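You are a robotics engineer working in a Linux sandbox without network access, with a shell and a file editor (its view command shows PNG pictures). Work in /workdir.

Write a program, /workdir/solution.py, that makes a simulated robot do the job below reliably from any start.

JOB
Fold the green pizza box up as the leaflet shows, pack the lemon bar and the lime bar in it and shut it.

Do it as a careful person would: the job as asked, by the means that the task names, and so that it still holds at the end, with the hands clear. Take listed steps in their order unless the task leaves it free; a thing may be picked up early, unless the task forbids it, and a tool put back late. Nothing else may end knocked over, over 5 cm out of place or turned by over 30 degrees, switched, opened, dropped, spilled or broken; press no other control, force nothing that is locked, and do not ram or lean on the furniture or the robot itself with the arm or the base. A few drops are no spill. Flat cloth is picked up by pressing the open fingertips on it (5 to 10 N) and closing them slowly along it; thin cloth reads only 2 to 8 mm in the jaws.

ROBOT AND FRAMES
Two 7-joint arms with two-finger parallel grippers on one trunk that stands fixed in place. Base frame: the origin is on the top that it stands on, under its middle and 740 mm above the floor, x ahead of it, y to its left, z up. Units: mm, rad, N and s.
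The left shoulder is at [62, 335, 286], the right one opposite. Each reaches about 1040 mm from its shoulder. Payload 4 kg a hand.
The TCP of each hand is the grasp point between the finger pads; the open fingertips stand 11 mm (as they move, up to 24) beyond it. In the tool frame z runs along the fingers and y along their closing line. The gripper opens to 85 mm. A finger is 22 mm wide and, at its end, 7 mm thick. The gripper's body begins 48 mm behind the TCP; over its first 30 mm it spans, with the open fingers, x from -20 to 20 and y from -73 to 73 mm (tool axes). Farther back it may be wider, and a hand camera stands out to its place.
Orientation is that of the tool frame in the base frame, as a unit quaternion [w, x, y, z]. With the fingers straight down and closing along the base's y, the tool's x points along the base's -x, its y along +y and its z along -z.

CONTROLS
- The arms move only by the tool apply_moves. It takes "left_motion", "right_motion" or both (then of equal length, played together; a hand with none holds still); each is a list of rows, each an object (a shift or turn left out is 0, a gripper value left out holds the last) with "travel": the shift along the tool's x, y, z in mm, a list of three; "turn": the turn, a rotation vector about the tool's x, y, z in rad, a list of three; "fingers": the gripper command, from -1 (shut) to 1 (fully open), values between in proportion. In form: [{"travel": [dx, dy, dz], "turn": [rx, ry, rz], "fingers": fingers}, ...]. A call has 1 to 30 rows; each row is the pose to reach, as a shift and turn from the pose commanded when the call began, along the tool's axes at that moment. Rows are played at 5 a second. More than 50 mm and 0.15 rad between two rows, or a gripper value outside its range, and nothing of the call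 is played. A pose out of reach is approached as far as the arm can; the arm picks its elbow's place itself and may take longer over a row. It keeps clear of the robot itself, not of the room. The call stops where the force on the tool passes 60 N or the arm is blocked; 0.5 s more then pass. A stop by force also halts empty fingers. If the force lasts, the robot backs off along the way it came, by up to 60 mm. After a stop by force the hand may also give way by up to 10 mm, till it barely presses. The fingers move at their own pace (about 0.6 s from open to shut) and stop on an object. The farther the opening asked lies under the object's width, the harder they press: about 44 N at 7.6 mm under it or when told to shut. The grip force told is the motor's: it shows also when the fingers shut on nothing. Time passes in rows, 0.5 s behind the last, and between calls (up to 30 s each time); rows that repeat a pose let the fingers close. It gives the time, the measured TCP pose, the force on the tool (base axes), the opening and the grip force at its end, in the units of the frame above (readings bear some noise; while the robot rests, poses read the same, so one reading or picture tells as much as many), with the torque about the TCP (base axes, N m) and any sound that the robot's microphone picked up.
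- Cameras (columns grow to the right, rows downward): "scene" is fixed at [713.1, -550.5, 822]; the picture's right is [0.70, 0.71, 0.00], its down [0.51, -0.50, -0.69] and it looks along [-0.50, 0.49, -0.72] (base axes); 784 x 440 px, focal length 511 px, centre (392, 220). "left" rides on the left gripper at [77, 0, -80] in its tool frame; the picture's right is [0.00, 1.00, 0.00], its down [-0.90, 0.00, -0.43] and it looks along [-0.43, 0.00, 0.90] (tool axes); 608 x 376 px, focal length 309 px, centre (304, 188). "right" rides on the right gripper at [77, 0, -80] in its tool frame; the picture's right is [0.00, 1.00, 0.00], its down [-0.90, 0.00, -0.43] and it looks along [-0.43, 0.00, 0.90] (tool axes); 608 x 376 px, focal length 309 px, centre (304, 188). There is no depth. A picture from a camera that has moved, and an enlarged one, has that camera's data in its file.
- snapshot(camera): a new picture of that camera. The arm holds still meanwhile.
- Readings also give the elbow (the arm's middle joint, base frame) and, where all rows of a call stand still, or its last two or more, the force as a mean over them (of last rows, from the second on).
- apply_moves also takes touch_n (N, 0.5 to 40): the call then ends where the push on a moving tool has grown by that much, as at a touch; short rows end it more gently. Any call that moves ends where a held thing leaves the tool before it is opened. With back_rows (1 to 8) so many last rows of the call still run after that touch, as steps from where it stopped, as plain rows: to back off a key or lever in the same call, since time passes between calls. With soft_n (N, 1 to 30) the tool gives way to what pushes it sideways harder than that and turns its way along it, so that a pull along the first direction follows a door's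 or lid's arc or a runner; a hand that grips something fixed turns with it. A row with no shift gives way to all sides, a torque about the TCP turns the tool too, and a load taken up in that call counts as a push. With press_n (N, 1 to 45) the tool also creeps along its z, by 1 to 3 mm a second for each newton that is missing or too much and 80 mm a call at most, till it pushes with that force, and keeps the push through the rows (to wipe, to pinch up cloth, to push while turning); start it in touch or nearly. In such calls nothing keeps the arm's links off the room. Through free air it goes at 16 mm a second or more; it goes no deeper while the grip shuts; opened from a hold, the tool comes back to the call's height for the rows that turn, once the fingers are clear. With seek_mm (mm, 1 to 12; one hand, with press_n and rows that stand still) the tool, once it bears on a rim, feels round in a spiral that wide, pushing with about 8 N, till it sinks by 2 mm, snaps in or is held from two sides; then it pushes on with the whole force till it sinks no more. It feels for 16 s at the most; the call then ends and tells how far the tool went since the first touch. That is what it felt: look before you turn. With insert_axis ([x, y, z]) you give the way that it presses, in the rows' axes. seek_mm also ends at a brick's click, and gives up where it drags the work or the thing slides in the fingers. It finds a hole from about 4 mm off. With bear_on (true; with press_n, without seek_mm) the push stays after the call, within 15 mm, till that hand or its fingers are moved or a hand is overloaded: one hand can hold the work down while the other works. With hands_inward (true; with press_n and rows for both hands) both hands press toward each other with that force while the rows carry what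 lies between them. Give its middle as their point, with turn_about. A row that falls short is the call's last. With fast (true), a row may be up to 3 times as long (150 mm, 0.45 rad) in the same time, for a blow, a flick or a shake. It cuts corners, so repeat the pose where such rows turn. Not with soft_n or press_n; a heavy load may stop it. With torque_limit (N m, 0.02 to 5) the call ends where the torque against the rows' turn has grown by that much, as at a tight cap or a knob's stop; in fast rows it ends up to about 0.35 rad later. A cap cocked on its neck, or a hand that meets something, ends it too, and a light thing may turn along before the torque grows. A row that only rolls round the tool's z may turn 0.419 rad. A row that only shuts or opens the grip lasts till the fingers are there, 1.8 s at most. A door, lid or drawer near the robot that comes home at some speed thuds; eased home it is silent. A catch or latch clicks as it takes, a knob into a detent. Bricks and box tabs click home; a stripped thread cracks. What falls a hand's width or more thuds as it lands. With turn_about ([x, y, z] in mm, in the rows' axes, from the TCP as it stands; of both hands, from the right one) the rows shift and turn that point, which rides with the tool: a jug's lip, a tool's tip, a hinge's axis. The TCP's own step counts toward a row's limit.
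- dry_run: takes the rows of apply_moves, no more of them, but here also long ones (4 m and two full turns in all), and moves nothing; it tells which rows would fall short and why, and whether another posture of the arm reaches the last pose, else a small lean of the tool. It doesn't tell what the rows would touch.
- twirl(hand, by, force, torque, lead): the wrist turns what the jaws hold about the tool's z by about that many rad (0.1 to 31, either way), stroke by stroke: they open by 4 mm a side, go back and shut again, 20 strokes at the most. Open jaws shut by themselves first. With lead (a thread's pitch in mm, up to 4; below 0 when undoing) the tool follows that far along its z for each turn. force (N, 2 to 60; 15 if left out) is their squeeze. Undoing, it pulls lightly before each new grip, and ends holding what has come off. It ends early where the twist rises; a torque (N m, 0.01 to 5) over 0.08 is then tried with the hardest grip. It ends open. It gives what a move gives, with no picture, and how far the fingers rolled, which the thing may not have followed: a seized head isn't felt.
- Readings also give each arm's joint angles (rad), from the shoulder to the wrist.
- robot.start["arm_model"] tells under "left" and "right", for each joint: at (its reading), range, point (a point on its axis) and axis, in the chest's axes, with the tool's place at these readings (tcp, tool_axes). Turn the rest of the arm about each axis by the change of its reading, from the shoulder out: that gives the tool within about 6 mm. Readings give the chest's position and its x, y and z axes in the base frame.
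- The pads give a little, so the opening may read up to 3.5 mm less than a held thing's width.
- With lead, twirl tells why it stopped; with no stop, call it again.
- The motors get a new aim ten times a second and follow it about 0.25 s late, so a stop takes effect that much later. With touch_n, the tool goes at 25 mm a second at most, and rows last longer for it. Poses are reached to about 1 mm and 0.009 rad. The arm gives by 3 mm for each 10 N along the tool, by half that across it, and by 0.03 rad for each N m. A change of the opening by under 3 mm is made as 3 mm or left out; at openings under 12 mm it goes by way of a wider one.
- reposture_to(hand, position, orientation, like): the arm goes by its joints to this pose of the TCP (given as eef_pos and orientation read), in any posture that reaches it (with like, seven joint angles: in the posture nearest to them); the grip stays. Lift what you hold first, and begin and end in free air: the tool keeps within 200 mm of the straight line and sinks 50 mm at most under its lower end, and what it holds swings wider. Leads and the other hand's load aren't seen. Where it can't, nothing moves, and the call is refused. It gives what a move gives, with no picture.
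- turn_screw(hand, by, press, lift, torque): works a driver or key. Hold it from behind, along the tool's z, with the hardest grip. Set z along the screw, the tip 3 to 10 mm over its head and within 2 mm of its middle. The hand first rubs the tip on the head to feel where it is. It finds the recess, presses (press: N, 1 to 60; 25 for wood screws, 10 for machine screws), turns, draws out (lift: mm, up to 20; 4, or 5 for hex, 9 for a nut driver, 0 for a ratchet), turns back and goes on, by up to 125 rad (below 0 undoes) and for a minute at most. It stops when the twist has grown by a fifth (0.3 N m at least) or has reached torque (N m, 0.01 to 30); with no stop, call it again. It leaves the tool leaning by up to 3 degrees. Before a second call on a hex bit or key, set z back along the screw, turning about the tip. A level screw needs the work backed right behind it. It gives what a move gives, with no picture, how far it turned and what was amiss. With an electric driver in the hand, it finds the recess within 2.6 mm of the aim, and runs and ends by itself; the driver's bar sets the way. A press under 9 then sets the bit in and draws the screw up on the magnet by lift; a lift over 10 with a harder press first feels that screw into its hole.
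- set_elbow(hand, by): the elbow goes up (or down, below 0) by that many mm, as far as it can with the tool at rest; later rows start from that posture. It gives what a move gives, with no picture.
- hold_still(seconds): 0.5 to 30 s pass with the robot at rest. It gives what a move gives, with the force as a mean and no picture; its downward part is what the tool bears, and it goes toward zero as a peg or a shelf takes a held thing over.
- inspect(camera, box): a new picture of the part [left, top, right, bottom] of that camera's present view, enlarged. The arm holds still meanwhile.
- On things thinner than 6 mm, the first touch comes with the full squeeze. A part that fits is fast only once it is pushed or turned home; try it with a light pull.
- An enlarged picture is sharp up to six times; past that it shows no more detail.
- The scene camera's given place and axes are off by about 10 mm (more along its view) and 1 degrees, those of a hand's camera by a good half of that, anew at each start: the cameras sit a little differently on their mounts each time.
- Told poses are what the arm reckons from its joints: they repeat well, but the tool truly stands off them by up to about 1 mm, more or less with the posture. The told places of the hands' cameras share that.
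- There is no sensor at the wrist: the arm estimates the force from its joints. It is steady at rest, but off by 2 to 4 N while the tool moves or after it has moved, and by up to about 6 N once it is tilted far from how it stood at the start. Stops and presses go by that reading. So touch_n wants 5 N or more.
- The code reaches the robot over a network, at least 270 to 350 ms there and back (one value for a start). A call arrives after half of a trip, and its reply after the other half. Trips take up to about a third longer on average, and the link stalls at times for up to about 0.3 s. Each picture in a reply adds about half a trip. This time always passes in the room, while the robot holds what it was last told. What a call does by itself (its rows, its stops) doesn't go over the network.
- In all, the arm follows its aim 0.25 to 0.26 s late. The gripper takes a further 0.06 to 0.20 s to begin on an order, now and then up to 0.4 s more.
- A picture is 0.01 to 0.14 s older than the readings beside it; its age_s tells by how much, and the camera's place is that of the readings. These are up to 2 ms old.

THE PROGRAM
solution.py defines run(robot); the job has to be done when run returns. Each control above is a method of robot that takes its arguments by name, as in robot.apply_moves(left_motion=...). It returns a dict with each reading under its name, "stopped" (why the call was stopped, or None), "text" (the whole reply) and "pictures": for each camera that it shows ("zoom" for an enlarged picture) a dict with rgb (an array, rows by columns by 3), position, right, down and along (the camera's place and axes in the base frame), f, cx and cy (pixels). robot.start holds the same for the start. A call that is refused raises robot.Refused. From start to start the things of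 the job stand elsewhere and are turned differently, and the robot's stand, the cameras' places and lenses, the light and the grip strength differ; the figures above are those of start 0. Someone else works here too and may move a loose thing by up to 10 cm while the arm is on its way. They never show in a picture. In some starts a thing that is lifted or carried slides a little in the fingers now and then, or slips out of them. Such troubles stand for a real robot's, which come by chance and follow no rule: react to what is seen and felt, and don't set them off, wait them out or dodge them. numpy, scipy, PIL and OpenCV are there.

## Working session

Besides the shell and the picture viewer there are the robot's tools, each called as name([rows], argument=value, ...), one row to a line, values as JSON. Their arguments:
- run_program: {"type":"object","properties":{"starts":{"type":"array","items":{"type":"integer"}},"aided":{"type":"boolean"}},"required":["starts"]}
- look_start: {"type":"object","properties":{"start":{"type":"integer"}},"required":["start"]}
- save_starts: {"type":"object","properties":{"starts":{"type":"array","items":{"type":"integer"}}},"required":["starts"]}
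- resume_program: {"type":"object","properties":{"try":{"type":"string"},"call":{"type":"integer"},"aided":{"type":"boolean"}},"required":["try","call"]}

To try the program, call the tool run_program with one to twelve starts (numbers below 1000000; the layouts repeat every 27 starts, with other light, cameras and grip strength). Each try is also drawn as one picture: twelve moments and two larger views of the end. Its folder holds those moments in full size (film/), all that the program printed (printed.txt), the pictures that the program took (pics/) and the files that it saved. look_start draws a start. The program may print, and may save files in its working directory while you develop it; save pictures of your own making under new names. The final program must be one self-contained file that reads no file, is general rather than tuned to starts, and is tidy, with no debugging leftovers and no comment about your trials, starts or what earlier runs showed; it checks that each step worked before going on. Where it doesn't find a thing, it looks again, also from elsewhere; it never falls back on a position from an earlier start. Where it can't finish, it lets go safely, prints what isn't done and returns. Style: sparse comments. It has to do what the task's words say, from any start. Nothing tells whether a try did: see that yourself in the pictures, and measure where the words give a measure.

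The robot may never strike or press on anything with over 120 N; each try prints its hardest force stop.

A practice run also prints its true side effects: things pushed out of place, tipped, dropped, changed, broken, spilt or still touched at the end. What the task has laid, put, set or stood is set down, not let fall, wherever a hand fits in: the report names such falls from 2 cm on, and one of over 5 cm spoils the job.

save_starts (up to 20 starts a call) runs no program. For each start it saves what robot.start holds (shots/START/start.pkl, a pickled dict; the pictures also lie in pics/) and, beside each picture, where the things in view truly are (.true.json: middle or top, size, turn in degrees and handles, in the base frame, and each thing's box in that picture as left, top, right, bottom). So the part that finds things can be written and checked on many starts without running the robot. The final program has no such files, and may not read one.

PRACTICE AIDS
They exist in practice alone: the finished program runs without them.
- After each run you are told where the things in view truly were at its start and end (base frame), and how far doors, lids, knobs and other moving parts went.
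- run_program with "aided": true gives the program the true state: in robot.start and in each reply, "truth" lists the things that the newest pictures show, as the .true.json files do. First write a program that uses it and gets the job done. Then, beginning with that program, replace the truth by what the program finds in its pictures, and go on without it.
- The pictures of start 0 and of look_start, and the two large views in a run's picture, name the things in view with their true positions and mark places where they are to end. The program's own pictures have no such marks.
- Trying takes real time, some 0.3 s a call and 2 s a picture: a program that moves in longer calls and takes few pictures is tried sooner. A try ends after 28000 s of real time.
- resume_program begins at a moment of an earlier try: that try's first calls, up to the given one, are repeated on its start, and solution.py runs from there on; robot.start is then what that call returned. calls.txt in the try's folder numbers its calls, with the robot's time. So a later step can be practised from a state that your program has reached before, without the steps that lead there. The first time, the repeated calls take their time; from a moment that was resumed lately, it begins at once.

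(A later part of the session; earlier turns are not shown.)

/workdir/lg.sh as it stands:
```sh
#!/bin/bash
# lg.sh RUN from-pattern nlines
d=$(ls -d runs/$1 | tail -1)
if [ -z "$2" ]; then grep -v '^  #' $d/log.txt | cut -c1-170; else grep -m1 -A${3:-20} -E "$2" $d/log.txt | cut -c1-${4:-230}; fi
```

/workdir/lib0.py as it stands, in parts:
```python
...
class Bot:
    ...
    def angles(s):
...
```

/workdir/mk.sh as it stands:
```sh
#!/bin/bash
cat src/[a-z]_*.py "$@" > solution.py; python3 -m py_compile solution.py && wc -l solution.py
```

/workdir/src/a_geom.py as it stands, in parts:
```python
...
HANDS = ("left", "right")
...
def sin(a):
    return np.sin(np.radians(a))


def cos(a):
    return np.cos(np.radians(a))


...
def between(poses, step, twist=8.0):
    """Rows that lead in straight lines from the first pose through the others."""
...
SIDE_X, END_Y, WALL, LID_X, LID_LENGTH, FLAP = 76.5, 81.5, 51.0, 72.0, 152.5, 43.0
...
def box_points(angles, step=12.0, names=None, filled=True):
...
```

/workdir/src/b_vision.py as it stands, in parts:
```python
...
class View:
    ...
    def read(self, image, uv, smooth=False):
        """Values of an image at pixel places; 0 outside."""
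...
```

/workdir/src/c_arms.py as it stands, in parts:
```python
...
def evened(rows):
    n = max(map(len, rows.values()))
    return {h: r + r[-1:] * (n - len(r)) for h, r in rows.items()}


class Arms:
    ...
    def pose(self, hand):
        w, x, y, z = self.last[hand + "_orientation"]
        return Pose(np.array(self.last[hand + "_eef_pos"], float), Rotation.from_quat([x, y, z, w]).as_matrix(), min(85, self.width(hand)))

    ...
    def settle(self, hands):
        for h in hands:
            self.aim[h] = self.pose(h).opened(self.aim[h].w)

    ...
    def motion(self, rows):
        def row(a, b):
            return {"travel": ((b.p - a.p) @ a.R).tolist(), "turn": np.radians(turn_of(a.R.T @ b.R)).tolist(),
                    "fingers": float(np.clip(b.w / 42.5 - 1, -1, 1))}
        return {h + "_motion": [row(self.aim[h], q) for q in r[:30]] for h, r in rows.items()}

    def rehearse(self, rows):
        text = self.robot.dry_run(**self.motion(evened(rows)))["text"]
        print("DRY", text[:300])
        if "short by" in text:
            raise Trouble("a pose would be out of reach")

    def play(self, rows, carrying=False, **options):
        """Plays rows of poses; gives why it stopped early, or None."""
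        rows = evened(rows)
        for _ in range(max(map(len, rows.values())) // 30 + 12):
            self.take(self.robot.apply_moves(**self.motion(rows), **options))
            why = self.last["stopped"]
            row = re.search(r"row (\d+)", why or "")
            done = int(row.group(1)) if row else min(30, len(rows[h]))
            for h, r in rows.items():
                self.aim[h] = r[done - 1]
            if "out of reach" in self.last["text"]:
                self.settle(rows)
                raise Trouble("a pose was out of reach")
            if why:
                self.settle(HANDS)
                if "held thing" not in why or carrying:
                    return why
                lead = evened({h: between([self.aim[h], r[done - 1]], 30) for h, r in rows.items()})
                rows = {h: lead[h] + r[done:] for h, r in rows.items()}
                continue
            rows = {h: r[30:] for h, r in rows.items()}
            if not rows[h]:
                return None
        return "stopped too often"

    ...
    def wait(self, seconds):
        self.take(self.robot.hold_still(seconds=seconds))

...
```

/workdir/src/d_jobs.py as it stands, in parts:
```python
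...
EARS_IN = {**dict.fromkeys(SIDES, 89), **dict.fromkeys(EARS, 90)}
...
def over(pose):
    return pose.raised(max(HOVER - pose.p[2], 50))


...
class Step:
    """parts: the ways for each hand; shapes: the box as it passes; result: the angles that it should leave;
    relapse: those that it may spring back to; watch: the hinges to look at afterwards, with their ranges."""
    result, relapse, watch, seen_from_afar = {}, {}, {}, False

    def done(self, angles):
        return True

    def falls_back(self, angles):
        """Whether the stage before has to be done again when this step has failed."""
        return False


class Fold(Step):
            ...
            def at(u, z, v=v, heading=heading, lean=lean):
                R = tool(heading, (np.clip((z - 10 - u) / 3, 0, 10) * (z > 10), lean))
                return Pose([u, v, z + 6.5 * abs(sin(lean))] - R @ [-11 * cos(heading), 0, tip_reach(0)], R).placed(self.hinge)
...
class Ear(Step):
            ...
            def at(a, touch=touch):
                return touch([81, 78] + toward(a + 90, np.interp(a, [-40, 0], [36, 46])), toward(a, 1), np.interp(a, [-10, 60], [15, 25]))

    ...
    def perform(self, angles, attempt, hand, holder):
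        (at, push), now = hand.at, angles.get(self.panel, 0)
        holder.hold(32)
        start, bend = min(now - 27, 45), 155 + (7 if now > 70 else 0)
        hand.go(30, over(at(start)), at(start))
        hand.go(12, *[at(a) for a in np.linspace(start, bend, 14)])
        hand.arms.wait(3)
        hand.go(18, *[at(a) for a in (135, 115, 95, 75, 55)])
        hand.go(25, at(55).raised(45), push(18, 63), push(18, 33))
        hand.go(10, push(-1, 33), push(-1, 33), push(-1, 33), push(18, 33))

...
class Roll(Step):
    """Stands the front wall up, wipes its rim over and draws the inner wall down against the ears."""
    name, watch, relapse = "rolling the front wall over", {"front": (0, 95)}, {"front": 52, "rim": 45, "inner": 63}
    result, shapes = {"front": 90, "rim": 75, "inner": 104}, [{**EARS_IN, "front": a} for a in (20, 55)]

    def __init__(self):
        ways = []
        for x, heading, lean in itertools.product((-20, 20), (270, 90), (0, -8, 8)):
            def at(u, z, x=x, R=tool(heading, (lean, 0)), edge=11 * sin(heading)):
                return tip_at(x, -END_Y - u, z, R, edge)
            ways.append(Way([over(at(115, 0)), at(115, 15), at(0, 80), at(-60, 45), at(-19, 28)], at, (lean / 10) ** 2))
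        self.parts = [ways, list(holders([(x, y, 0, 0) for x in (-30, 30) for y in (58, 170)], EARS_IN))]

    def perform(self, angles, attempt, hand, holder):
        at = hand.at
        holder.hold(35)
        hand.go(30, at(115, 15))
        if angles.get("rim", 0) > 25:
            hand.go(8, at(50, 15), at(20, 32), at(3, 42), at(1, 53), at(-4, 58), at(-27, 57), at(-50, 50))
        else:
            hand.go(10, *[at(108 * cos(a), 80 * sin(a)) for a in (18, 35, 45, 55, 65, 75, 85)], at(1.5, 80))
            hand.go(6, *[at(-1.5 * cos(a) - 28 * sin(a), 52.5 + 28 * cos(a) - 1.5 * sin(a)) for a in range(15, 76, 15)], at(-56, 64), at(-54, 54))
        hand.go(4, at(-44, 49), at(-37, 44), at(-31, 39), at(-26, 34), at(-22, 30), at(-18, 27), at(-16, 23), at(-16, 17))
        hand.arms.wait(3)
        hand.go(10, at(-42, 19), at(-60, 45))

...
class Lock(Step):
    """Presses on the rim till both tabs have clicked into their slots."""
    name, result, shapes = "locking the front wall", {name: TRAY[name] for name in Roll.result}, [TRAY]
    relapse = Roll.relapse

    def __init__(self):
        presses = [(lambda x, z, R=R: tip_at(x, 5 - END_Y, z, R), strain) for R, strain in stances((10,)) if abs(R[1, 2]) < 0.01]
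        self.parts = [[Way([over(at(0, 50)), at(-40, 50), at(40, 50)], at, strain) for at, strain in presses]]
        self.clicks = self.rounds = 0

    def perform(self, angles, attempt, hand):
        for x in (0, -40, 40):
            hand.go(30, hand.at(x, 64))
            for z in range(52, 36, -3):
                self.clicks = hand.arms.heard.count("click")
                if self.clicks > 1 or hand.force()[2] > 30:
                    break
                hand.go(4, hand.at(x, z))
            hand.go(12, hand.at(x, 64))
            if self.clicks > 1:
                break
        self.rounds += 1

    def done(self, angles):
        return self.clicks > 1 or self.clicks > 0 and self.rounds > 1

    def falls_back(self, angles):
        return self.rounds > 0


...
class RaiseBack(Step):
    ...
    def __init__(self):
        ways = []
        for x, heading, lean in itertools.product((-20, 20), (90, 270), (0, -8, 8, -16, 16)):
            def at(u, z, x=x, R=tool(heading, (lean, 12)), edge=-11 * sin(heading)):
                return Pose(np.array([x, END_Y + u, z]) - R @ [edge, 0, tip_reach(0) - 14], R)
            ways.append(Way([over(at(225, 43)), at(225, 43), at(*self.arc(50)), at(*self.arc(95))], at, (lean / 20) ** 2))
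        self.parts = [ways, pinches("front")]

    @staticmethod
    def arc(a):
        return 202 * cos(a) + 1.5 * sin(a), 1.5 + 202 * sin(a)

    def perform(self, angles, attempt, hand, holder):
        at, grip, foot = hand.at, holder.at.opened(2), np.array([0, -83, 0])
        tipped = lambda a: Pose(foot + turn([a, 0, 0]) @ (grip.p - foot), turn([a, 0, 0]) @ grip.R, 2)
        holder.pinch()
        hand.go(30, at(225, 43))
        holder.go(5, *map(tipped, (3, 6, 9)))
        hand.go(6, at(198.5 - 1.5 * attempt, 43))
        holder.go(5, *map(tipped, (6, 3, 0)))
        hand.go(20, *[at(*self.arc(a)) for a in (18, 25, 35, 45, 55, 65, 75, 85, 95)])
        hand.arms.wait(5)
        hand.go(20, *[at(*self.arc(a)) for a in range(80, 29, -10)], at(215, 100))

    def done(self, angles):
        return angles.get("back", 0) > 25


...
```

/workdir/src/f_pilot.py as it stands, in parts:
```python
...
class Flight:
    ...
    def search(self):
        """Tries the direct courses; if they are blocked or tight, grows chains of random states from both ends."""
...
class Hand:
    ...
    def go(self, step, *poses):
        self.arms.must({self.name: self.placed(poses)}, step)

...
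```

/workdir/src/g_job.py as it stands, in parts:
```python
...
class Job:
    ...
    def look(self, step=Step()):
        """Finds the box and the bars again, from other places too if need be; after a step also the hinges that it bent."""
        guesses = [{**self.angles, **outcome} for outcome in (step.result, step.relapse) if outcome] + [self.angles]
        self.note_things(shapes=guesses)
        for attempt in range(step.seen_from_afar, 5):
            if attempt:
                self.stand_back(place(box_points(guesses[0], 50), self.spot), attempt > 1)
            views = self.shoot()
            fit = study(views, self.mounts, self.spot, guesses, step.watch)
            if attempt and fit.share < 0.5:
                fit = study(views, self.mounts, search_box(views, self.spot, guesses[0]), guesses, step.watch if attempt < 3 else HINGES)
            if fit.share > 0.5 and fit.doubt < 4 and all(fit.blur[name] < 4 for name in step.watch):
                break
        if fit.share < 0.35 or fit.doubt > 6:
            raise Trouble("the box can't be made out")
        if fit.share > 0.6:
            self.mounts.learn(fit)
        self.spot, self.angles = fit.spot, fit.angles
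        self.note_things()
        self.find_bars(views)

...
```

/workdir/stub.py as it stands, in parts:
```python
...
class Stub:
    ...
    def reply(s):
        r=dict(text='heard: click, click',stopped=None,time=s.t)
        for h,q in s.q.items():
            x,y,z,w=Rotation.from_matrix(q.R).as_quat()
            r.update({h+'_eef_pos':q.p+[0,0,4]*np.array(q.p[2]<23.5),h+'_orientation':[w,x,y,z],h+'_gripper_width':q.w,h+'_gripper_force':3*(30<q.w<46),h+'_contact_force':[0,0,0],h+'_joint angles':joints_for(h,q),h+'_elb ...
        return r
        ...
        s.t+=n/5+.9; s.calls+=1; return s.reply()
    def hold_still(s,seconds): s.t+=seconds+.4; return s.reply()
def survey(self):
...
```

```bash
cd /workdir; python3 - <<'E'
f='src/c_arms.py'; s=open(f).read()
s=s.replace("for _ in range(max(map(len, rows.values())) // 30 + 12):","left = max(map(len, rows.values()))\n        for _ in range(left // 30 + 12):")
s=s.replace("else min(30, len(rows[h]))","else min(30, left)")
a=s.index("            if why:\n                self.settle(HANDS)"); b=s.index('        return "stopped too often"')
s=s[:a]+'''            lead = dict.fromkeys(rows, [])
            if why:
                self.settle(HANDS)
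                if "held thing" not in why or carrying:
                    return why
                lead = evened({h: between([self.aim[h], r[done - 1]], 30) for h, r in rows.items()})
            rows = {h: lead[h] + r[done:] for h, r in rows.items()}
            left = max(map(len, rows.values()))
            if not left:
                return None
'''+s[b:]
s=s.replace('''        print("DRY", text[:300])\n''','')
open(f,'w').write(s)
s=open('stub.py').read()
s=s.replace("    def hold_still","    def dry_run(s,**k): return dict(text='')\n    def hold_still").replace("3*(30<q.w<46)","3*(30<q.w<47)")
open('stub.py','w').write(s)
E
python3 stub.py 2 | cut -c1-500; ./mk.sh t_aid.py t_res.py
```

```text
The box is folded, holds both bars and is shut.
2 <4legs 1s> Fols1 dragl[165, 88, 12] Fols-1 Eare1 Eare1 dragr[195, 220, -12] <4legs 1s> Eare-1 Eare-1 <3legs 0s> Lif <4legs 0s> Rol Loc Folw-1 Folw1 Folala Rai dragr[195, -44, 12] carry:lemon,l[24, -195, -57]>[186, -1, 12] carry:lime,l[172, -293, -80]>[199, -63, 12] <4legs 2s> Low Pre | robot 634s calls 200 slack -1 cpu 43
2085 solution.py
```

resume_program(try="069_start23", call=203, aided=true)

```text
start 23: the program ran to its end; ended at 710 s after 109 calls; force stops 0; side effects: none; picture: runs/074_start23/film.png
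truly, at the start (base frame, mm): green pizza box middle [179.0, 78.0, 2.0], turned 36.0 degrees; lemon bar middle [-1.0, -163.0, 10.0], turned 154.0 degrees; green pizza box inside top [178.0, 79.0, 3.0], turned 36.0 degrees; lime bar middle [140.0, -189.0, 10.0], turned 177.0 degrees; leaflet middle [477.0, 81.0, 133.0], turned -91.0 degrees; green pizza box right front ear middle [324.0, 50.0, 2.0], turned to -0.0 degrees (shut 90.0, open 0.0); green pizza box inner wall middle [275.0, -56.0, 2.0], turned to 0.0 degrees (shut 90.0, open 0.0); green pizza box wall top middle [258.0, -33.0, 2.0], turned to -0.0 degrees (shut 90.0, open 0.0); green pizza box front wall middle [241.0, -10.0, 2.0], turned to -0.0 degrees (shut 90.0, open 0.0); green pizza box right side middle [262.0, 137.0, 2.0], turned to -0.0 degrees (shut 90.0, open 0.0); loaf tin middle [495.0, -280.0, 35.0], turned -84.0 degrees; green pizza box left front ear middle [158.0, -69.0, 2.0], turned to -0.0 degrees (shut 90.0, open 0.0); green pizza box left side middle [96.0, 18.0, 2.0], turned to -0.0 degrees (shut 90.0, open 0.0); green pizza box right back ear middle [200.0, 224.0, 2.0], turned to 0.0 degrees (shut 90.0, open 0.0); green pizza box back wall middle [116.0, 165.0, 2.0], turned to -0.0 degrees (shut 90.0, open 0.0)
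truly, at the end (base frame, mm): green pizza box middle [255.0, 247.0, 2.0], turned -7.0 degrees; lemon bar middle [-1.0, -163.0, 10.0], turned 154.0 degrees; green pizza box inside top [255.0, 249.0, 3.0], turned -7.0 degrees; lime bar middle [140.0, -189.0, 10.0], turned 177.0 degrees; green pizza box inner wall middle [244.0, 160.0, 58.0], turned to 60.2 degrees (shut 90.0, open 0.0); green pizza box wall top middle [241.0, 136.0, 46.0], turned to 45.3 degrees (shut 90.0, open 0.0); green pizza box right back ear middle [313.0, 319.0, 27.0], turned to 89.3 degrees (shut 90.0, open 0.0); green pizza box front wall middle [243.0, 151.0, 22.0], turned to 52.7 degrees (shut 90.0, open 0.0); green pizza box right front ear middle [292.0, 164.0, 28.0], turned to 90.3 degrees (shut 90.0, open 0.0); green pizza box left front ear middle [198.0, 175.0, 27.0], turned to 89.1 degrees (shut 90.0, open 0.0); green pizza box back wall middle [268.0, 354.0, 2.0], turned to 0.0 degrees (shut 90.0, open 0.0); green pizza box left back ear middle [217.0, 331.0, 27.0], turned to 89.2 degrees (shut 90.0, open 0.0); green pizza box lid middle [281.0, 455.0, 2.0], turned to -0.0 degrees (shut 90.0, open 0.0); green pizza box right lid wing middle [372.0, 447.0, 2.0], turned to 0.5 degrees (shut 90.0, open 0.0); green pizza box right side middle [331.0, 238.0, 27.0], turned to 89.1 degrees (shut 90.0, open 0.0); green pizza box left side middle [179.0, 257.0, 27.0], turned to 89.3 degrees (shut 90.0, open 0.0)
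truly, parts that move: green pizza box right front ear turns from 90 (shut) to 0 (open) degrees: -0 at the start, -0 to 91.5 on the way, 90.3 at the end; green pizza box inner wall turns from 90 (shut) to 0 (open) degrees: 0 at the start, 0 to 70 on the way, 60.2 at the end; green pizza box wall top turns from 90 (shut) to 0 (open) degrees: -0 at the start, -0 to 63.2 on the way, 45.3 at the end; green pizza box front wall turns from 90 (shut) to 0 (open) degrees: -0 at the start, -0 to 91.3 on the way, 52.7 at the end; green pizza box right side turns from 90 (shut) to 0 (open) degrees: -0 at the start, -0 to 90.5 on the way, 89.1 at the end; green pizza box left front ear turns from 90 (shut) to 0 (open) degrees: -0 at the start, -0 to 113.7 on the way, 89.1 at the end; green pizza box left side turns from 90 (shut) to 0 (open) degrees: -0 at the start, -0 to 91.4 on the way, 89.3 at the end; green pizza box right back ear turns from 90 (shut) to 0 (open) degrees: 0 at the start, 0 to 90 on the way, 89.3 at the end
Stopped: rolling the front wall over does not work
Not done: rolling the front wall over, locking the front wall, folding up a wing, folding up a flap, raising the back wall, packing the bars, bringing the lid down, shutting the lid
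```

```bash
cd /workdir; cat > lc.sh <<'E'
#!/bin/bash
# lc.sh RUN pattern n width : compact log
./lg.sh $1 "$2" ${3:-20} 500 | sed -E 's/ apply//; s/the commanded pose.*T:/T:/; s/; the commanded pose.*//; s/ w0\/[0-9]+//g; s/hand out of reach, approached as far as the arm can/OOR/; s/\|[lr] F\(-?[0-3] -?[0-3] -?[0-3]\) //g' | grep -v '^  ~ [c]\|^  SEE' | cut -c1-${4:-170}
E
chmod +x lc.sh; ./lc.sh 074_start23 '.' 26 260 | head -c 3500
```

```text
  ~ (257 86 1) sh0.90 d1.5 front=52±2
SEE Roll front=52 err([-0.9  1.2  0.1]) 
DO Roll try0 box(257 86 1) right:(-20 -208 39) h90 l(0 0) left:(33 173 29) h-135 l(7 7)
  #3 524s |l*7 p(285 259 144) F(2 -1 1) |r*7 p(240 -122 144) F(0 1 -1) 
  ~ (257 86 1) sh0.89 d1.9 
  #dry every row is in reach
  #7 528s |l*7 p(288 259 28) F(0 0 16) 
  #8 530s |l*5 p(288 259 28) F(-2 0 35) 
  #11 532s |l F(-2 0 35) |r*4 p(241 -122 39) F(0 0 0) 
  #12 539s |l F(-1 11 35) |r*27 p(233 4 76) F(1 -3 1) stopped in row 27 (right hand): the arm was blocked; T: front=91 back=5 box(254 92 -1)
TROUBLE stopped in row 27 (right hand): the arm was blocked
  #13 541s |l*4 p(290 261 133) F(0 0 0) |r*4 p(233 5 143) F(0 0 0)  T: front=52 back=0 box(254 116 -1)
  #15 0s snaps T: e+-=90
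  ~ (253 117 -1) sh0.75 d1.6 front=47±3
SEE Roll front=47 err([-1.2  0.6 -0.4]) inner:+43 rim:+29
DO Roll try1 box(253 117 -1) right:(20 -208 39) h90 l(0 0) left:(33 173 29) h45 l(7 7)
  #16 546s |l*9 p(321 387 400) F(1 0 0) 
  #17 549s |l*7 p(325 398 144) F(1 -1 0) 
  #18 554s |l*19 p(290 289 144) F(0 0 0) |r*19 p(268 -91 144) F(1 0 -1) 
  ~ (253 118 -1) sh0.71 d1.6 
  #dry every row is in reach
  #22 557s |l*7 p(290 291 28) F(-1 1 17) 
  #23 559s |l*5 p(290 291 28) F(-2 0 38) 
```

```bash
cd /workdir; cat > ed.py <<'E'
def sub(f,a,b,n=1):
    f='src/'+{'a':'a_geom','b':'b_vision','c':'c_arms','d':'d_jobs','e':'e_plan','f':'f_pilot','g':'g_job'}[f]+'.py' if len(f)==1 else f
    s=open(f).read(); assert s.count(a)>=1,(f,a); assert n==0 or s.count(a)==1,('many',f,a); open(f,'w').write(s.replace(a,b))
def span(f,a,b,new):
    f='src/'+{'a':'a_geom','b':'b_vision','c':'c_arms','d':'d_jobs','e':'e_plan','f':'f_pilot','g':'g_job'}[f]+'.py' if len(f)==1 else f
    s=open(f).read(); i=s.index(a); j=s.index(b,i); open(f,'w').write(s[:i]+new+s[j:])
E
python3 - <<'E'
from ed import *
sub('d','''relapse: those that it may spring back to; watch: the hinges to look at afterwards, with their ranges."""
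    result, relapse, watch, seen_from_afar = {}, {}, {}, False''','''relapses: those that it may leave instead; watch: the hinges to look at afterwards, with the ranges to search."""
    result, relapses, watch, seen_from_afar = {}, (), {}, False''')
sub('d','''    name, watch, relapse = "rolling the front wall over", {"front": (0, 95)}, {"front": 52, "rim": 45, "inner": 63}
''','''    name, watch = "rolling the front wall over", {"front": (0, 0)}
    relapses = {"front": 52, "rim": 45, "inner": 63}, {"front": 52, "rim": 35, "inner": 5}, {"front": 50, "rim": 2, "inner": 2}
''')
sub('d',"relapse = Roll.relapse","relapses = Roll.relapses[:1]")
sub('g',"(step.result, step.relapse) if outcome]","(step.result, *step.relapses) if outcome]")
span('d','''        hand.go(30, at(115, 15))
        if angles.get("rim", 0) > 25:''','''        hand.arms.wait(3)
        hand.go(10, at(-42, 19)''','''        if angles.get("inner", 0) > 40:
            u = -END_Y - box_points(angles, names=["inner"])[:, 1].max() - 11
            hand.go(30, over(at(u, 0)), at(u, 78))
            hand.go(5, at(u, 53), at(u - 14, 50), at(-62, 44), at(-48, 41), at(-34, 37))
        else:
            hand.go(30, at(115, 15))
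            hand.go(10, *[at(108 * cos(a), 80 * sin(a)) for a in (18, 35, 45, 55, 65, 75, 85)], at(1.5, 80))
            hand.go(6, *[at(-1.5 * cos(a) - 28 * sin(a), 52.5 + 28 * cos(a) - 1.5 * sin(a)) for a in range(15, 76, 15)], at(-56, 64))
            hand.go(4, at(-54, 54), at(-44, 49), at(-37, 44), at(-31, 39))
        hand.go(4, at(-26, 34), at(-22, 30), at(-18, 27), at(-16, 23), at(-16, 17))
''')
sub('c','''        text = self.robot.dry_run(**self.motion(evened(rows)))["text"]
        if "short by" in text:''','''        if "short by" in self.robot.dry_run(**self.motion(evened(rows)))["text"]:''')
E
./mk.sh t_aid.py t_res.py
```

```text
2088 solution.py
```

resume_program(try="069_start23", call=203, aided=true)

```text
start 23: the program ran to its end; ended at 788 s after 175 calls; force stops 0; side effects: none; picture: runs/075_start23/film.png
truly, at the start (base frame, mm): green pizza box middle [179.0, 78.0, 2.0], turned 36.0 degrees; lemon bar middle [-1.0, -163.0, 10.0], turned 154.0 degrees; green pizza box inside top [178.0, 79.0, 3.0], turned 36.0 degrees; lime bar middle [140.0, -189.0, 10.0], turned 177.0 degrees; leaflet middle [477.0, 81.0, 133.0], turned -91.0 degrees; green pizza box right front ear middle [324.0, 50.0, 2.0], turned to -0.0 degrees (shut 90.0, open 0.0); green pizza box inner wall middle [275.0, -56.0, 2.0], turned to 0.0 degrees (shut 90.0, open 0.0); green pizza box wall top middle [258.0, -33.0, 2.0], turned to -0.0 degrees (shut 90.0, open 0.0); green pizza box front wall middle [241.0, -10.0, 2.0], turned to -0.0 degrees (shut 90.0, open 0.0); green pizza box right side middle [262.0, 137.0, 2.0], turned to -0.0 degrees (shut 90.0, open 0.0); loaf tin middle [495.0, -280.0, 35.0], turned -84.0 degrees; green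 pizza box left front ear middle [158.0, -69.0, 2.0], turned to -0.0 degrees (shut 90.0, open 0.0); green pizza box left side middle [96.0, 18.0, 2.0], turned to -0.0 degrees (shut 90.0, open 0.0); green pizza box right back ear middle [200.0, 224.0, 2.0], turned to 0.0 degrees (shut 90.0, open 0.0); green pizza box back wall middle [116.0, 165.0, 2.0], turned to -0.0 degrees (shut 90.0, open 0.0)
truly, at the end (base frame, mm): green pizza box middle [248.0, 64.0, 2.0], turned -1.0 degrees; lemon bar middle [-1.0, -163.0, 10.0], turned 154.0 degrees; green pizza box inside top [248.0, 66.0, 3.0], turned -1.0 degrees; lime bar middle [140.0, -189.0, 10.0], turned 177.0 degrees; green pizza box inner wall middle [247.0, -36.0, 55.0], turned to 61.5 degrees (shut 90.0, open 0.0); green pizza box right front ear middle [295.0, -17.0, 27.0], turned to 85.6 degrees (shut 90.0, open 0.0); green pizza box right side middle [325.0, 63.0, 28.0], turned to 89.3 degrees (shut 90.0, open 0.0); green pizza box right back ear middle [298.0, 141.0, 28.0], turned to 89.8 degrees (shut 90.0, open 0.0); green pizza box wall top middle [247.0, -57.0, 38.0], turned to 45.9 degrees (shut 90.0, open 0.0); green pizza box lid middle [251.0, 273.0, 2.0], turned to 1.0 degrees (shut 90.0, open 0.0); green pizza box left front ear middle [200.0, -14.0, 27.0], turned to 89.0 degrees (shut 90.0, open 0.0); green pizza box back wall middle [250.0, 171.0, 2.0], turned to -1.2 degrees (shut 90.0, open 0.0); green pizza box front wall middle [247.0, -37.0, 18.0], turned to 39.8 degrees (shut 90.0, open 0.0); green pizza box right lid wing middle [343.0, 275.0, 2.0], turned to 0.5 degrees (shut 90.0, open 0.0); green pizza box left side middle [172.0, 65.0, 28.0], turned to 90.5 degrees (shut 90.0,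 open 0.0); green pizza box left back ear middle [202.0, 143.0, 28.0], turned to 89.7 degrees (shut 90.0, open 0.0)
truly, parts that move: green pizza box right front ear turns from 90 (shut) to 0 (open) degrees: -0 at the start, -0 to 104.3 on the way, 85.6 at the end; green pizza box inner wall turns from 90 (shut) to 0 (open) degrees: 0 at the start, 0 to 80 on the way, 61.5 at the end; green pizza box wall top turns from 90 (shut) to 0 (open) degrees: -0 at the start, -0 to 54.2 on the way, 45.9 at the end; green pizza box front wall turns from 90 (shut) to 0 (open) degrees: -0 at the start, -0 to 51.1 on the way, 39.8 at the end; green pizza box right side turns from 90 (shut) to 0 (open) degrees: -0 at the start, -0 to 91.1 on the way, 89.3 at the end; green pizza box left front ear turns from 90 (shut) to 0 (open) degrees: -0 at the start, -0 to 104.3 on the way, 89 at the end; green pizza box left side turns from 90 (shut) to 0 (open) degrees: -0 at the start, -0 to 91.4 on the way, 90.5 at the end; green pizza box right back ear turns from 90 (shut) to 0 (open) degrees: 0 at the start, 0 to 90 on the way, 89.8 at the end
Stopped: rolling the front wall over does not work
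Not done: rolling the front wall over, locking the front wall, folding up a wing, folding up a flap, raising the back wall, packing the bars, bringing the lid down, shutting the lid
```

```bash
cd /workdir; ./lc.sh 075_start23 '#dry' 14 200 | head -c 2000; ./lg.sh 075_start23 | grep -v '^  ' | cut -c1-110 | head -40
```

```text
  #dry every row is in reach
  #7 527s |l*7 p(288 259 28) F(1 -2 17) 
  #8 529s |l*5 p(288 259 28) F(-1 -1 35) 
  #11 532s |l F(-1 -1 35) |r*7 p(239 22 102) F(0 0 0) 
  #12 537s |l F(-1 -1 35) |r*19 p(239 27 61) F(1 1 -1)  T: front=49
  #13 540s |l F(-1 -1 35) |r*11 p(241 16 46) F(1 10 5)  T: inner=69 rim=52 lid=2 front=33 back=-2
  #14 544s hold_ |l F(0 -1 35) |r F(2 8 5)  T: front=32
  #15 546s |l F(-1 -2 35) |r*7 p(239 53 69) F(0 -2 0)  T: inner=62 rim=47 front=44 back=-1
  #16 547s |l*4 p(289 260 134) F(1 -1 0) |r*4 p(239 53 144) F(1 -1 0) 
  #18 0s snaps T: e--=88 e+-=90
  ~ (257 86 1) sh0.81 d1.6 front=51±2
SEE Roll front=51 err([-1.   0.7  0.1]) front:+8
DO Roll try1 box(257 86 1) right:(20 -208 39) h90 l(0 0) left:(33 173 28) h135 l(7 7)
  #19 553s |l*10 p(222 310 144) F(2 -1 1) |r*10 p(329 -142 331) F(0 0 -2) 
SEE Roll front=52 err([-1.   1.2  0.1]) 
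DO Roll try0 box(257 86 1) right:(-20 -208 39) h90 l(0 0) left:(33 173 29) h-135 l(7 7)
SEE Roll front=51 err([-1.   0.7  0.1]) front:+8
DO Roll try1 box(257 86 1) right:(20 -208 39) h90 l(0 0) left:(33 173 28) h135 l(7 7)
SEE Roll front=86 err([0.  0.6 0.2]) inner:+43 rim:+30 front:+47 e+-:+8
DO Lock try0 box(258 86 1) right:(-40 -76 74) h135 l(0 0)
SEE Lock  err([-2.6  3.2 -0.1]) inner:+42 rim:+29 front:+46
DO Roll try2 box(241 74 -2) right:(20 -208 39) h90 l(0 0) left:(33 173 28) h135 l(7 7)
SEE Roll front=86 err([-0.9  0.3  0.1]) inner:+42 rim:+31 front:+46
DO Lock try1 box(243 71 -2) left:(-40 -76 74) h45 l(0 0)
STANDBACK False set()
SEE Lock  err([-0.7 -2.   0.3]) 
DO Roll try3 box(248 66 -1) right:(20 -208 39) h90 l(0 0) left:(30 166 29) h90 l(0 -10)
SEE Roll front=88 err([-0.5  0.4  0.3]) inner:+42 rim:+30 front:+48
DO Lock try2 box(249 68 -1) right:(-40 -76 74) h90 l(0 0)
SEE Lock  err([-0.3 -0.3  0.2]) 
DO Roll try4 box(248 64 -1) right:(20 -208 39) h90 l(0 0) left:(30 166 29) h90 l(0 -10)
SEE Roll front=42 err([-0.3  0.1  0.1]) 
DO Roll try5 box(248 64 -1) right:(20 -208 39) h90 l(0 0) left:(30 166 28) h180 l(0 -10)
TROUBLE rolling the front wall over does not work @do<h<advance<work
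END real 347s
```

```bash
cd /workdir; python3 - <<'E'
from ed import *
span('d','''    relapses = {"front": 52, "rim": 45''','''    result, shapes = {"front": 90''','''    relapses = [dict(zip(("front", "rim", "inner"), curl)) for curl in ((54, 45, 63), (43, 45, 63), (32, 45, 63), (52, 35, 10), (50, 2, 2))]
''')
sub('d',"relapses = Roll.relapses[:1]","relapses = Roll.relapses[:3]")
span('d','''        if angles.get("inner", 0) > 40:''','''        hand.arms.wait(3)
        hand.go(10, at(-42, 19)''','''        if angles.get("inner", 0) > 40:
            self.uncurl(hand)
        hand.go(30, at(115, 15))
        hand.go(10, *[at(108 * cos(a), 80 * sin(a)) for a in (18, 35, 45, 55, 65, 75, 85)], at(1.5, 80))
        hand.go(6, *[at(-1.5 * cos(a) - 28 * sin(a), 52.5 + 28 * cos(a) - 1.5 * sin(a)) for a in range(15, 76, 15)], at(-56, 64))
        hand.go(4, *[at(u, z) for u, z in self.DRAW])
''')
sub('d','''    def done(self, angles):
        return angles["front"] > 80
''','''    @staticmethod
    def uncurl(hand):
        """Strokes a wall that has sprung back flat again."""
        at = hand.at
        hand.go(30, over(at(-50, 0)), at(-50, 55))
        hand.go(8, at(2, 55), at(20, 35), at(45, 20), at(70, 7), at(80, 3))
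        hand.arms.wait(4)
        hand.go(15, at(95, 30), at(115, 30))

    def done(self, angles):
        return angles["front"] > 80
''')
sub('d','''[{**EARS_IN, "front": a} for a in (20, 55)]
''','''[{**EARS_IN, "front": a} for a in (20, 55)]
    DRAW = (-54, 54), (-44, 49), (-37, 44), (-31, 39), (-26, 34), (-22, 30), (-18, 27), (-16, 23), (-16, 17)
''')
E
./mk.sh t_aid.py t_res.py
```

```text
2094 solution.py
```

resume_program(try="069_start23", call=203, aided=true)

```text
start 23: the program ran to its end; ended at 724 s after 94 calls; force stops 0; side effects: none; picture: runs/076_start23/film.png
truly, at the start (base frame, mm): green pizza box middle [179.0, 78.0, 2.0], turned 36.0 degrees; lemon bar middle [-1.0, -163.0, 10.0], turned 154.0 degrees; green pizza box inside top [178.0, 79.0, 3.0], turned 36.0 degrees; lime bar middle [140.0, -189.0, 10.0], turned 177.0 degrees; leaflet middle [477.0, 81.0, 133.0], turned -91.0 degrees; green pizza box right front ear middle [324.0, 50.0, 2.0], turned to -0.0 degrees (shut 90.0, open 0.0); green pizza box inner wall middle [275.0, -56.0, 2.0], turned to 0.0 degrees (shut 90.0, open 0.0); green pizza box wall top middle [258.0, -33.0, 2.0], turned to -0.0 degrees (shut 90.0, open 0.0); green pizza box front wall middle [241.0, -10.0, 2.0], turned to -0.0 degrees (shut 90.0, open 0.0); green pizza box right side middle [262.0, 137.0, 2.0], turned to -0.0 degrees (shut 90.0, open 0.0); loaf tin middle [495.0, -280.0, 35.0], turned -84.0 degrees; green pizza box left front ear middle [158.0, -69.0, 2.0], turned to -0.0 degrees (shut 90.0, open 0.0); green pizza box left side middle [96.0, 18.0, 2.0], turned to -0.0 degrees (shut 90.0, open 0.0); green pizza box right back ear middle [200.0, 224.0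, 2.0], turned to 0.0 degrees (shut 90.0, open 0.0); green pizza box back wall middle [116.0, 165.0, 2.0], turned to -0.0 degrees (shut 90.0, open 0.0)
truly, at the end (base frame, mm): green pizza box middle [258.0, 86.0, 2.0], turned 1.0 degrees; lemon bar middle [-1.0, -163.0, 10.0], turned 154.0 degrees; green pizza box inside top [258.0, 87.0, 3.0], turned 1.0 degrees; lime bar middle [140.0, -189.0, 10.0], turned 177.0 degrees; green pizza box right front ear middle [311.0, 3.0, 30.0], turned to 79.8 degrees (shut 90.0, open 0.0); green pizza box right side middle [338.0, 87.0, 27.0], turned to 83.8 degrees (shut 90.0, open 0.0); green pizza box lid middle [254.0, 295.0, 2.0], turned to 0.1 degrees (shut 90.0, open 0.0); green pizza box right back ear middle [307.0, 165.0, 30.0], turned to 89.9 degrees (shut 90.0, open 0.0); green pizza box inner wall middle [261.0, -52.0, 52.0], turned to 35.9 degrees (shut 90.0, open 0.0); green pizza box left front ear middle [210.0, 3.0, 30.0], turned to 83.0 degrees (shut 90.0, open 0.0); green pizza box right lid wing middle [345.0, 300.0, 2.0], turned to 0.6 degrees (shut 90.0, open 0.0); green pizza box back wall middle [256.0, 193.0, 2.0], turned to -0.1 degrees (shut 90.0, open 0.0); green pizza box front wall middle [260.0, -19.0, 12.0], turned to 24.2 degrees (shut 90.0, open 0.0); green pizza box left side middle [179.0, 84.0, 27.0], turned to 83.8 degrees (shut 90.0, open 0.0); green pizza box wall top middle [261.0, -45.0, 25.0], turned to 19.9 degrees (shut 90.0, open 0.0); green pizza box left back ear middle [206.0, 163.0, 30.0], turned to 89.9 degrees (shut 90.0, open 0.0)
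truly, parts that move: green pizza box right front ear turns from 90 (shut) to 0 (open) degrees: -0 at the start, -0 to 88.8 on the way, 79.8 at the end; green pizza box inner wall turns from 90 (shut) to 0 (open) degrees: 0 at the start, 0 to 62.1 on the way, 35.9 at the end; green pizza box wall top turns from 90 (shut) to 0 (open) degrees: -0 at the start, -6.2 to 46.9 on the way, 19.9 at the end; green pizza box front wall turns from 90 (shut) to 0 (open) degrees: -0 at the start, -0 to 53.4 on the way, 24.2 at the end; green pizza box right side turns from 90 (shut) to 0 (open) degrees: -0 at the start, -0 to 90.5 on the way, 83.8 at the end; green pizza box left front ear turns from 90 (shut) to 0 (open) degrees: -0 at the start, -0 to 89 on the way, 83 at the end; green pizza box left side turns from 90 (shut) to 0 (open) degrees: -0 at the start, -0 to 91.4 on the way, 83.8 at the end; green pizza box right back ear turns from 90 (shut) to 0 (open) degrees: 0 at the start, 0 to 90 on the way, 89.9 at the end
Stopped: rolling the front wall over does not work
Not done: rolling the front wall over, locking the front wall, folding up a wing, folding up a flap, raising the back wall, packing the bars, bringing the lid down, shutting the lid
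```

```bash
cd /workdir; ./lc.sh 076_start23 '#dry' 17 170 | tail -14 | head -c 2000; ./lg.sh 076_start23 | grep -v '^  ' | cut -c1-100 | head -32
```

```text
  #11 533s |l F(-2 -1 35) |r*9 p(238 43 78) F(1 1 0) 
  #12 538s |l F(-2 -1 34) |r*21 p(240 -86 27) F(2 0 2)  T: inner=6 rim=-6 front=1
  #13 543s hold_ |l F(-1 -1 35) 
  #14 544s |l F(-2 -1 35) |r*5 p(241 -122 54) F(1 -1 0)  T: inner=23 rim=8 front=13
  #15 546s |l F(-2 -1 35) |r*1 p(241 -121 39) F(0 -1 2) 
  #16 550s |l F(-2 -1 34) |r*16 p(239 -8 104) F(0 -2 0)  T: inner=49 rim=34 front=53
  #17 553s |l F(-1 -1 33) |r*15 p(238 50 87) F(1 -2 1)  T: inner=36 rim=20 front=24
  #18 558s |l F(-1 -1 34) |r*21 p(239 10 41) F(1 -1 1)  T: s-=89 front=21
  #19 562s hold_ |l F(-1 -1 35) 
  #20 564s |l F(-1 -1 34) |r*7 p(238 54 69) F(0 -1 -1) 
  #21 566s |l*4 p(288 259 133) F(-1 -1 0) |r*4 p(238 54 144) F(1 0 0) 
  #23 0s snaps T: e--=80
  ~ (257 86 1) sh0.90 d1.5 front=23±2
SEE Roll front=23 err([-1.   1.4  0.1]) inner:-26 e--:+9 rim:+15
SEE Roll front=52 err([-1.   1.3  0.1]) 
DO Roll try0 box(257 86 1) right:(-20 -208 39) h90 l(0 0) left:(33 173 29) h-135 l(7 7)
SEE Roll front=23 err([-1.   1.4  0.1]) inner:-26 e--:+9 rim:+15
DO Roll try1 box(257 86 1) right:(20 -208 39) h90 l(0 0) left:(33 173 28) h135 l(7 7)
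SEE Roll front=31 err([-0.3 -0.1  0.1]) inner:-34 rim:-18 front:+12 e+-:+10
DO Roll try2 box(258 86 1) right:(-20 -208 39) h90 l(0 0) left:(30 166 29) h90 l(0 -10)
SEE Roll front=27 err([-0.4  0.   0.1]) inner:-26 e--:+7 rim:+15
DO Roll try3 box(258 85 1) right:(20 -208 39) h90 l(0 0) left:(33 173 29) h45 l(7 7)
SEE Roll front=33 err([-1.   0.7 -0. ]) inner:-34 rim:-18 front:+9 e+-:+9
DO Roll try4 box(257 86 1) right:(20 -208 39) h-90 l(0 0) left:(33 173 29) h-135 l(7 7)
SEE Roll front=33 err([-0.4 -1.3  0.1]) inner:-26 rim:+15 front:+9 e+-:+7
DO Roll try5 box(258 85 1) right:(-20 -208 39) h90 l(0 0) left:(30 166 28) h180 l(0 -10)
TROUBLE rolling the front wall over does not work @do<h<advance<work
END real 221s
```

```bash
cd /workdir && ls && wc -l src/*.py && cat mk.sh
```

```text
__pycache__
avg.npy
cal.pkl
dbg.py
dbg2.py
dbg3.py
dj.py
dl.py
dv.py
e1.py
e10.py
e11.py
e12.py
e13.py
e14.py
e15.py
e16.py
e17.py
e18.py
e19.py
e2.py
e20.py
e21.py
e22.py
e23.py
e24.py
e25.py
e26.py
e27.py
e28.py
e29.py
e3.py
e30.py
e31.py
e32.py
e33.py
e34.py
e35.py
e36.py
e37.py
e38.py
e39.py
e4.py
e40.py
e41.py
e42.py
e43.py
e44.py
e45.py
e5.py
e6.py
e7.py
e8.py
e9.py
ed.py
fail18.pkl
fail50.pkl
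lc.sh
lg.sh
lib0.py
lx.sh
mk.sh
mont.py
mv.py
o1.txt
o2.txt
old_d_jobs.py.txt
pics
pv.py
pv2.py
rb.py
rect.py
rooms.pkl
rs.py
runs
shots
solution.py
src
src_bak1
st.sh
start0
stub.py
sv.py
t1.py
t10.py
t11.py
t12.py
t13.py
t14.py
t15.py
t2.py
t3.py
t4.py
t5.py
t6.py
t7.py
t8.py
t9.py
t_aid.py
t_res.py
t_survey.py
v
x1.py
x2.py
x3.py
x_base.py
  296 src/a_geom.py
  376 src/b_vision.py
  120 src/c_arms.py
  411 src/d_jobs.py
  156 src/e_plan.py
  233 src/f_pilot.py
  396 src/g_job.py
 1988 total
#!/bin/bash
cat src/[a-z]_*.py "$@" > solution.py; python3 -m py_compile solution.py && wc -l solution.py
```

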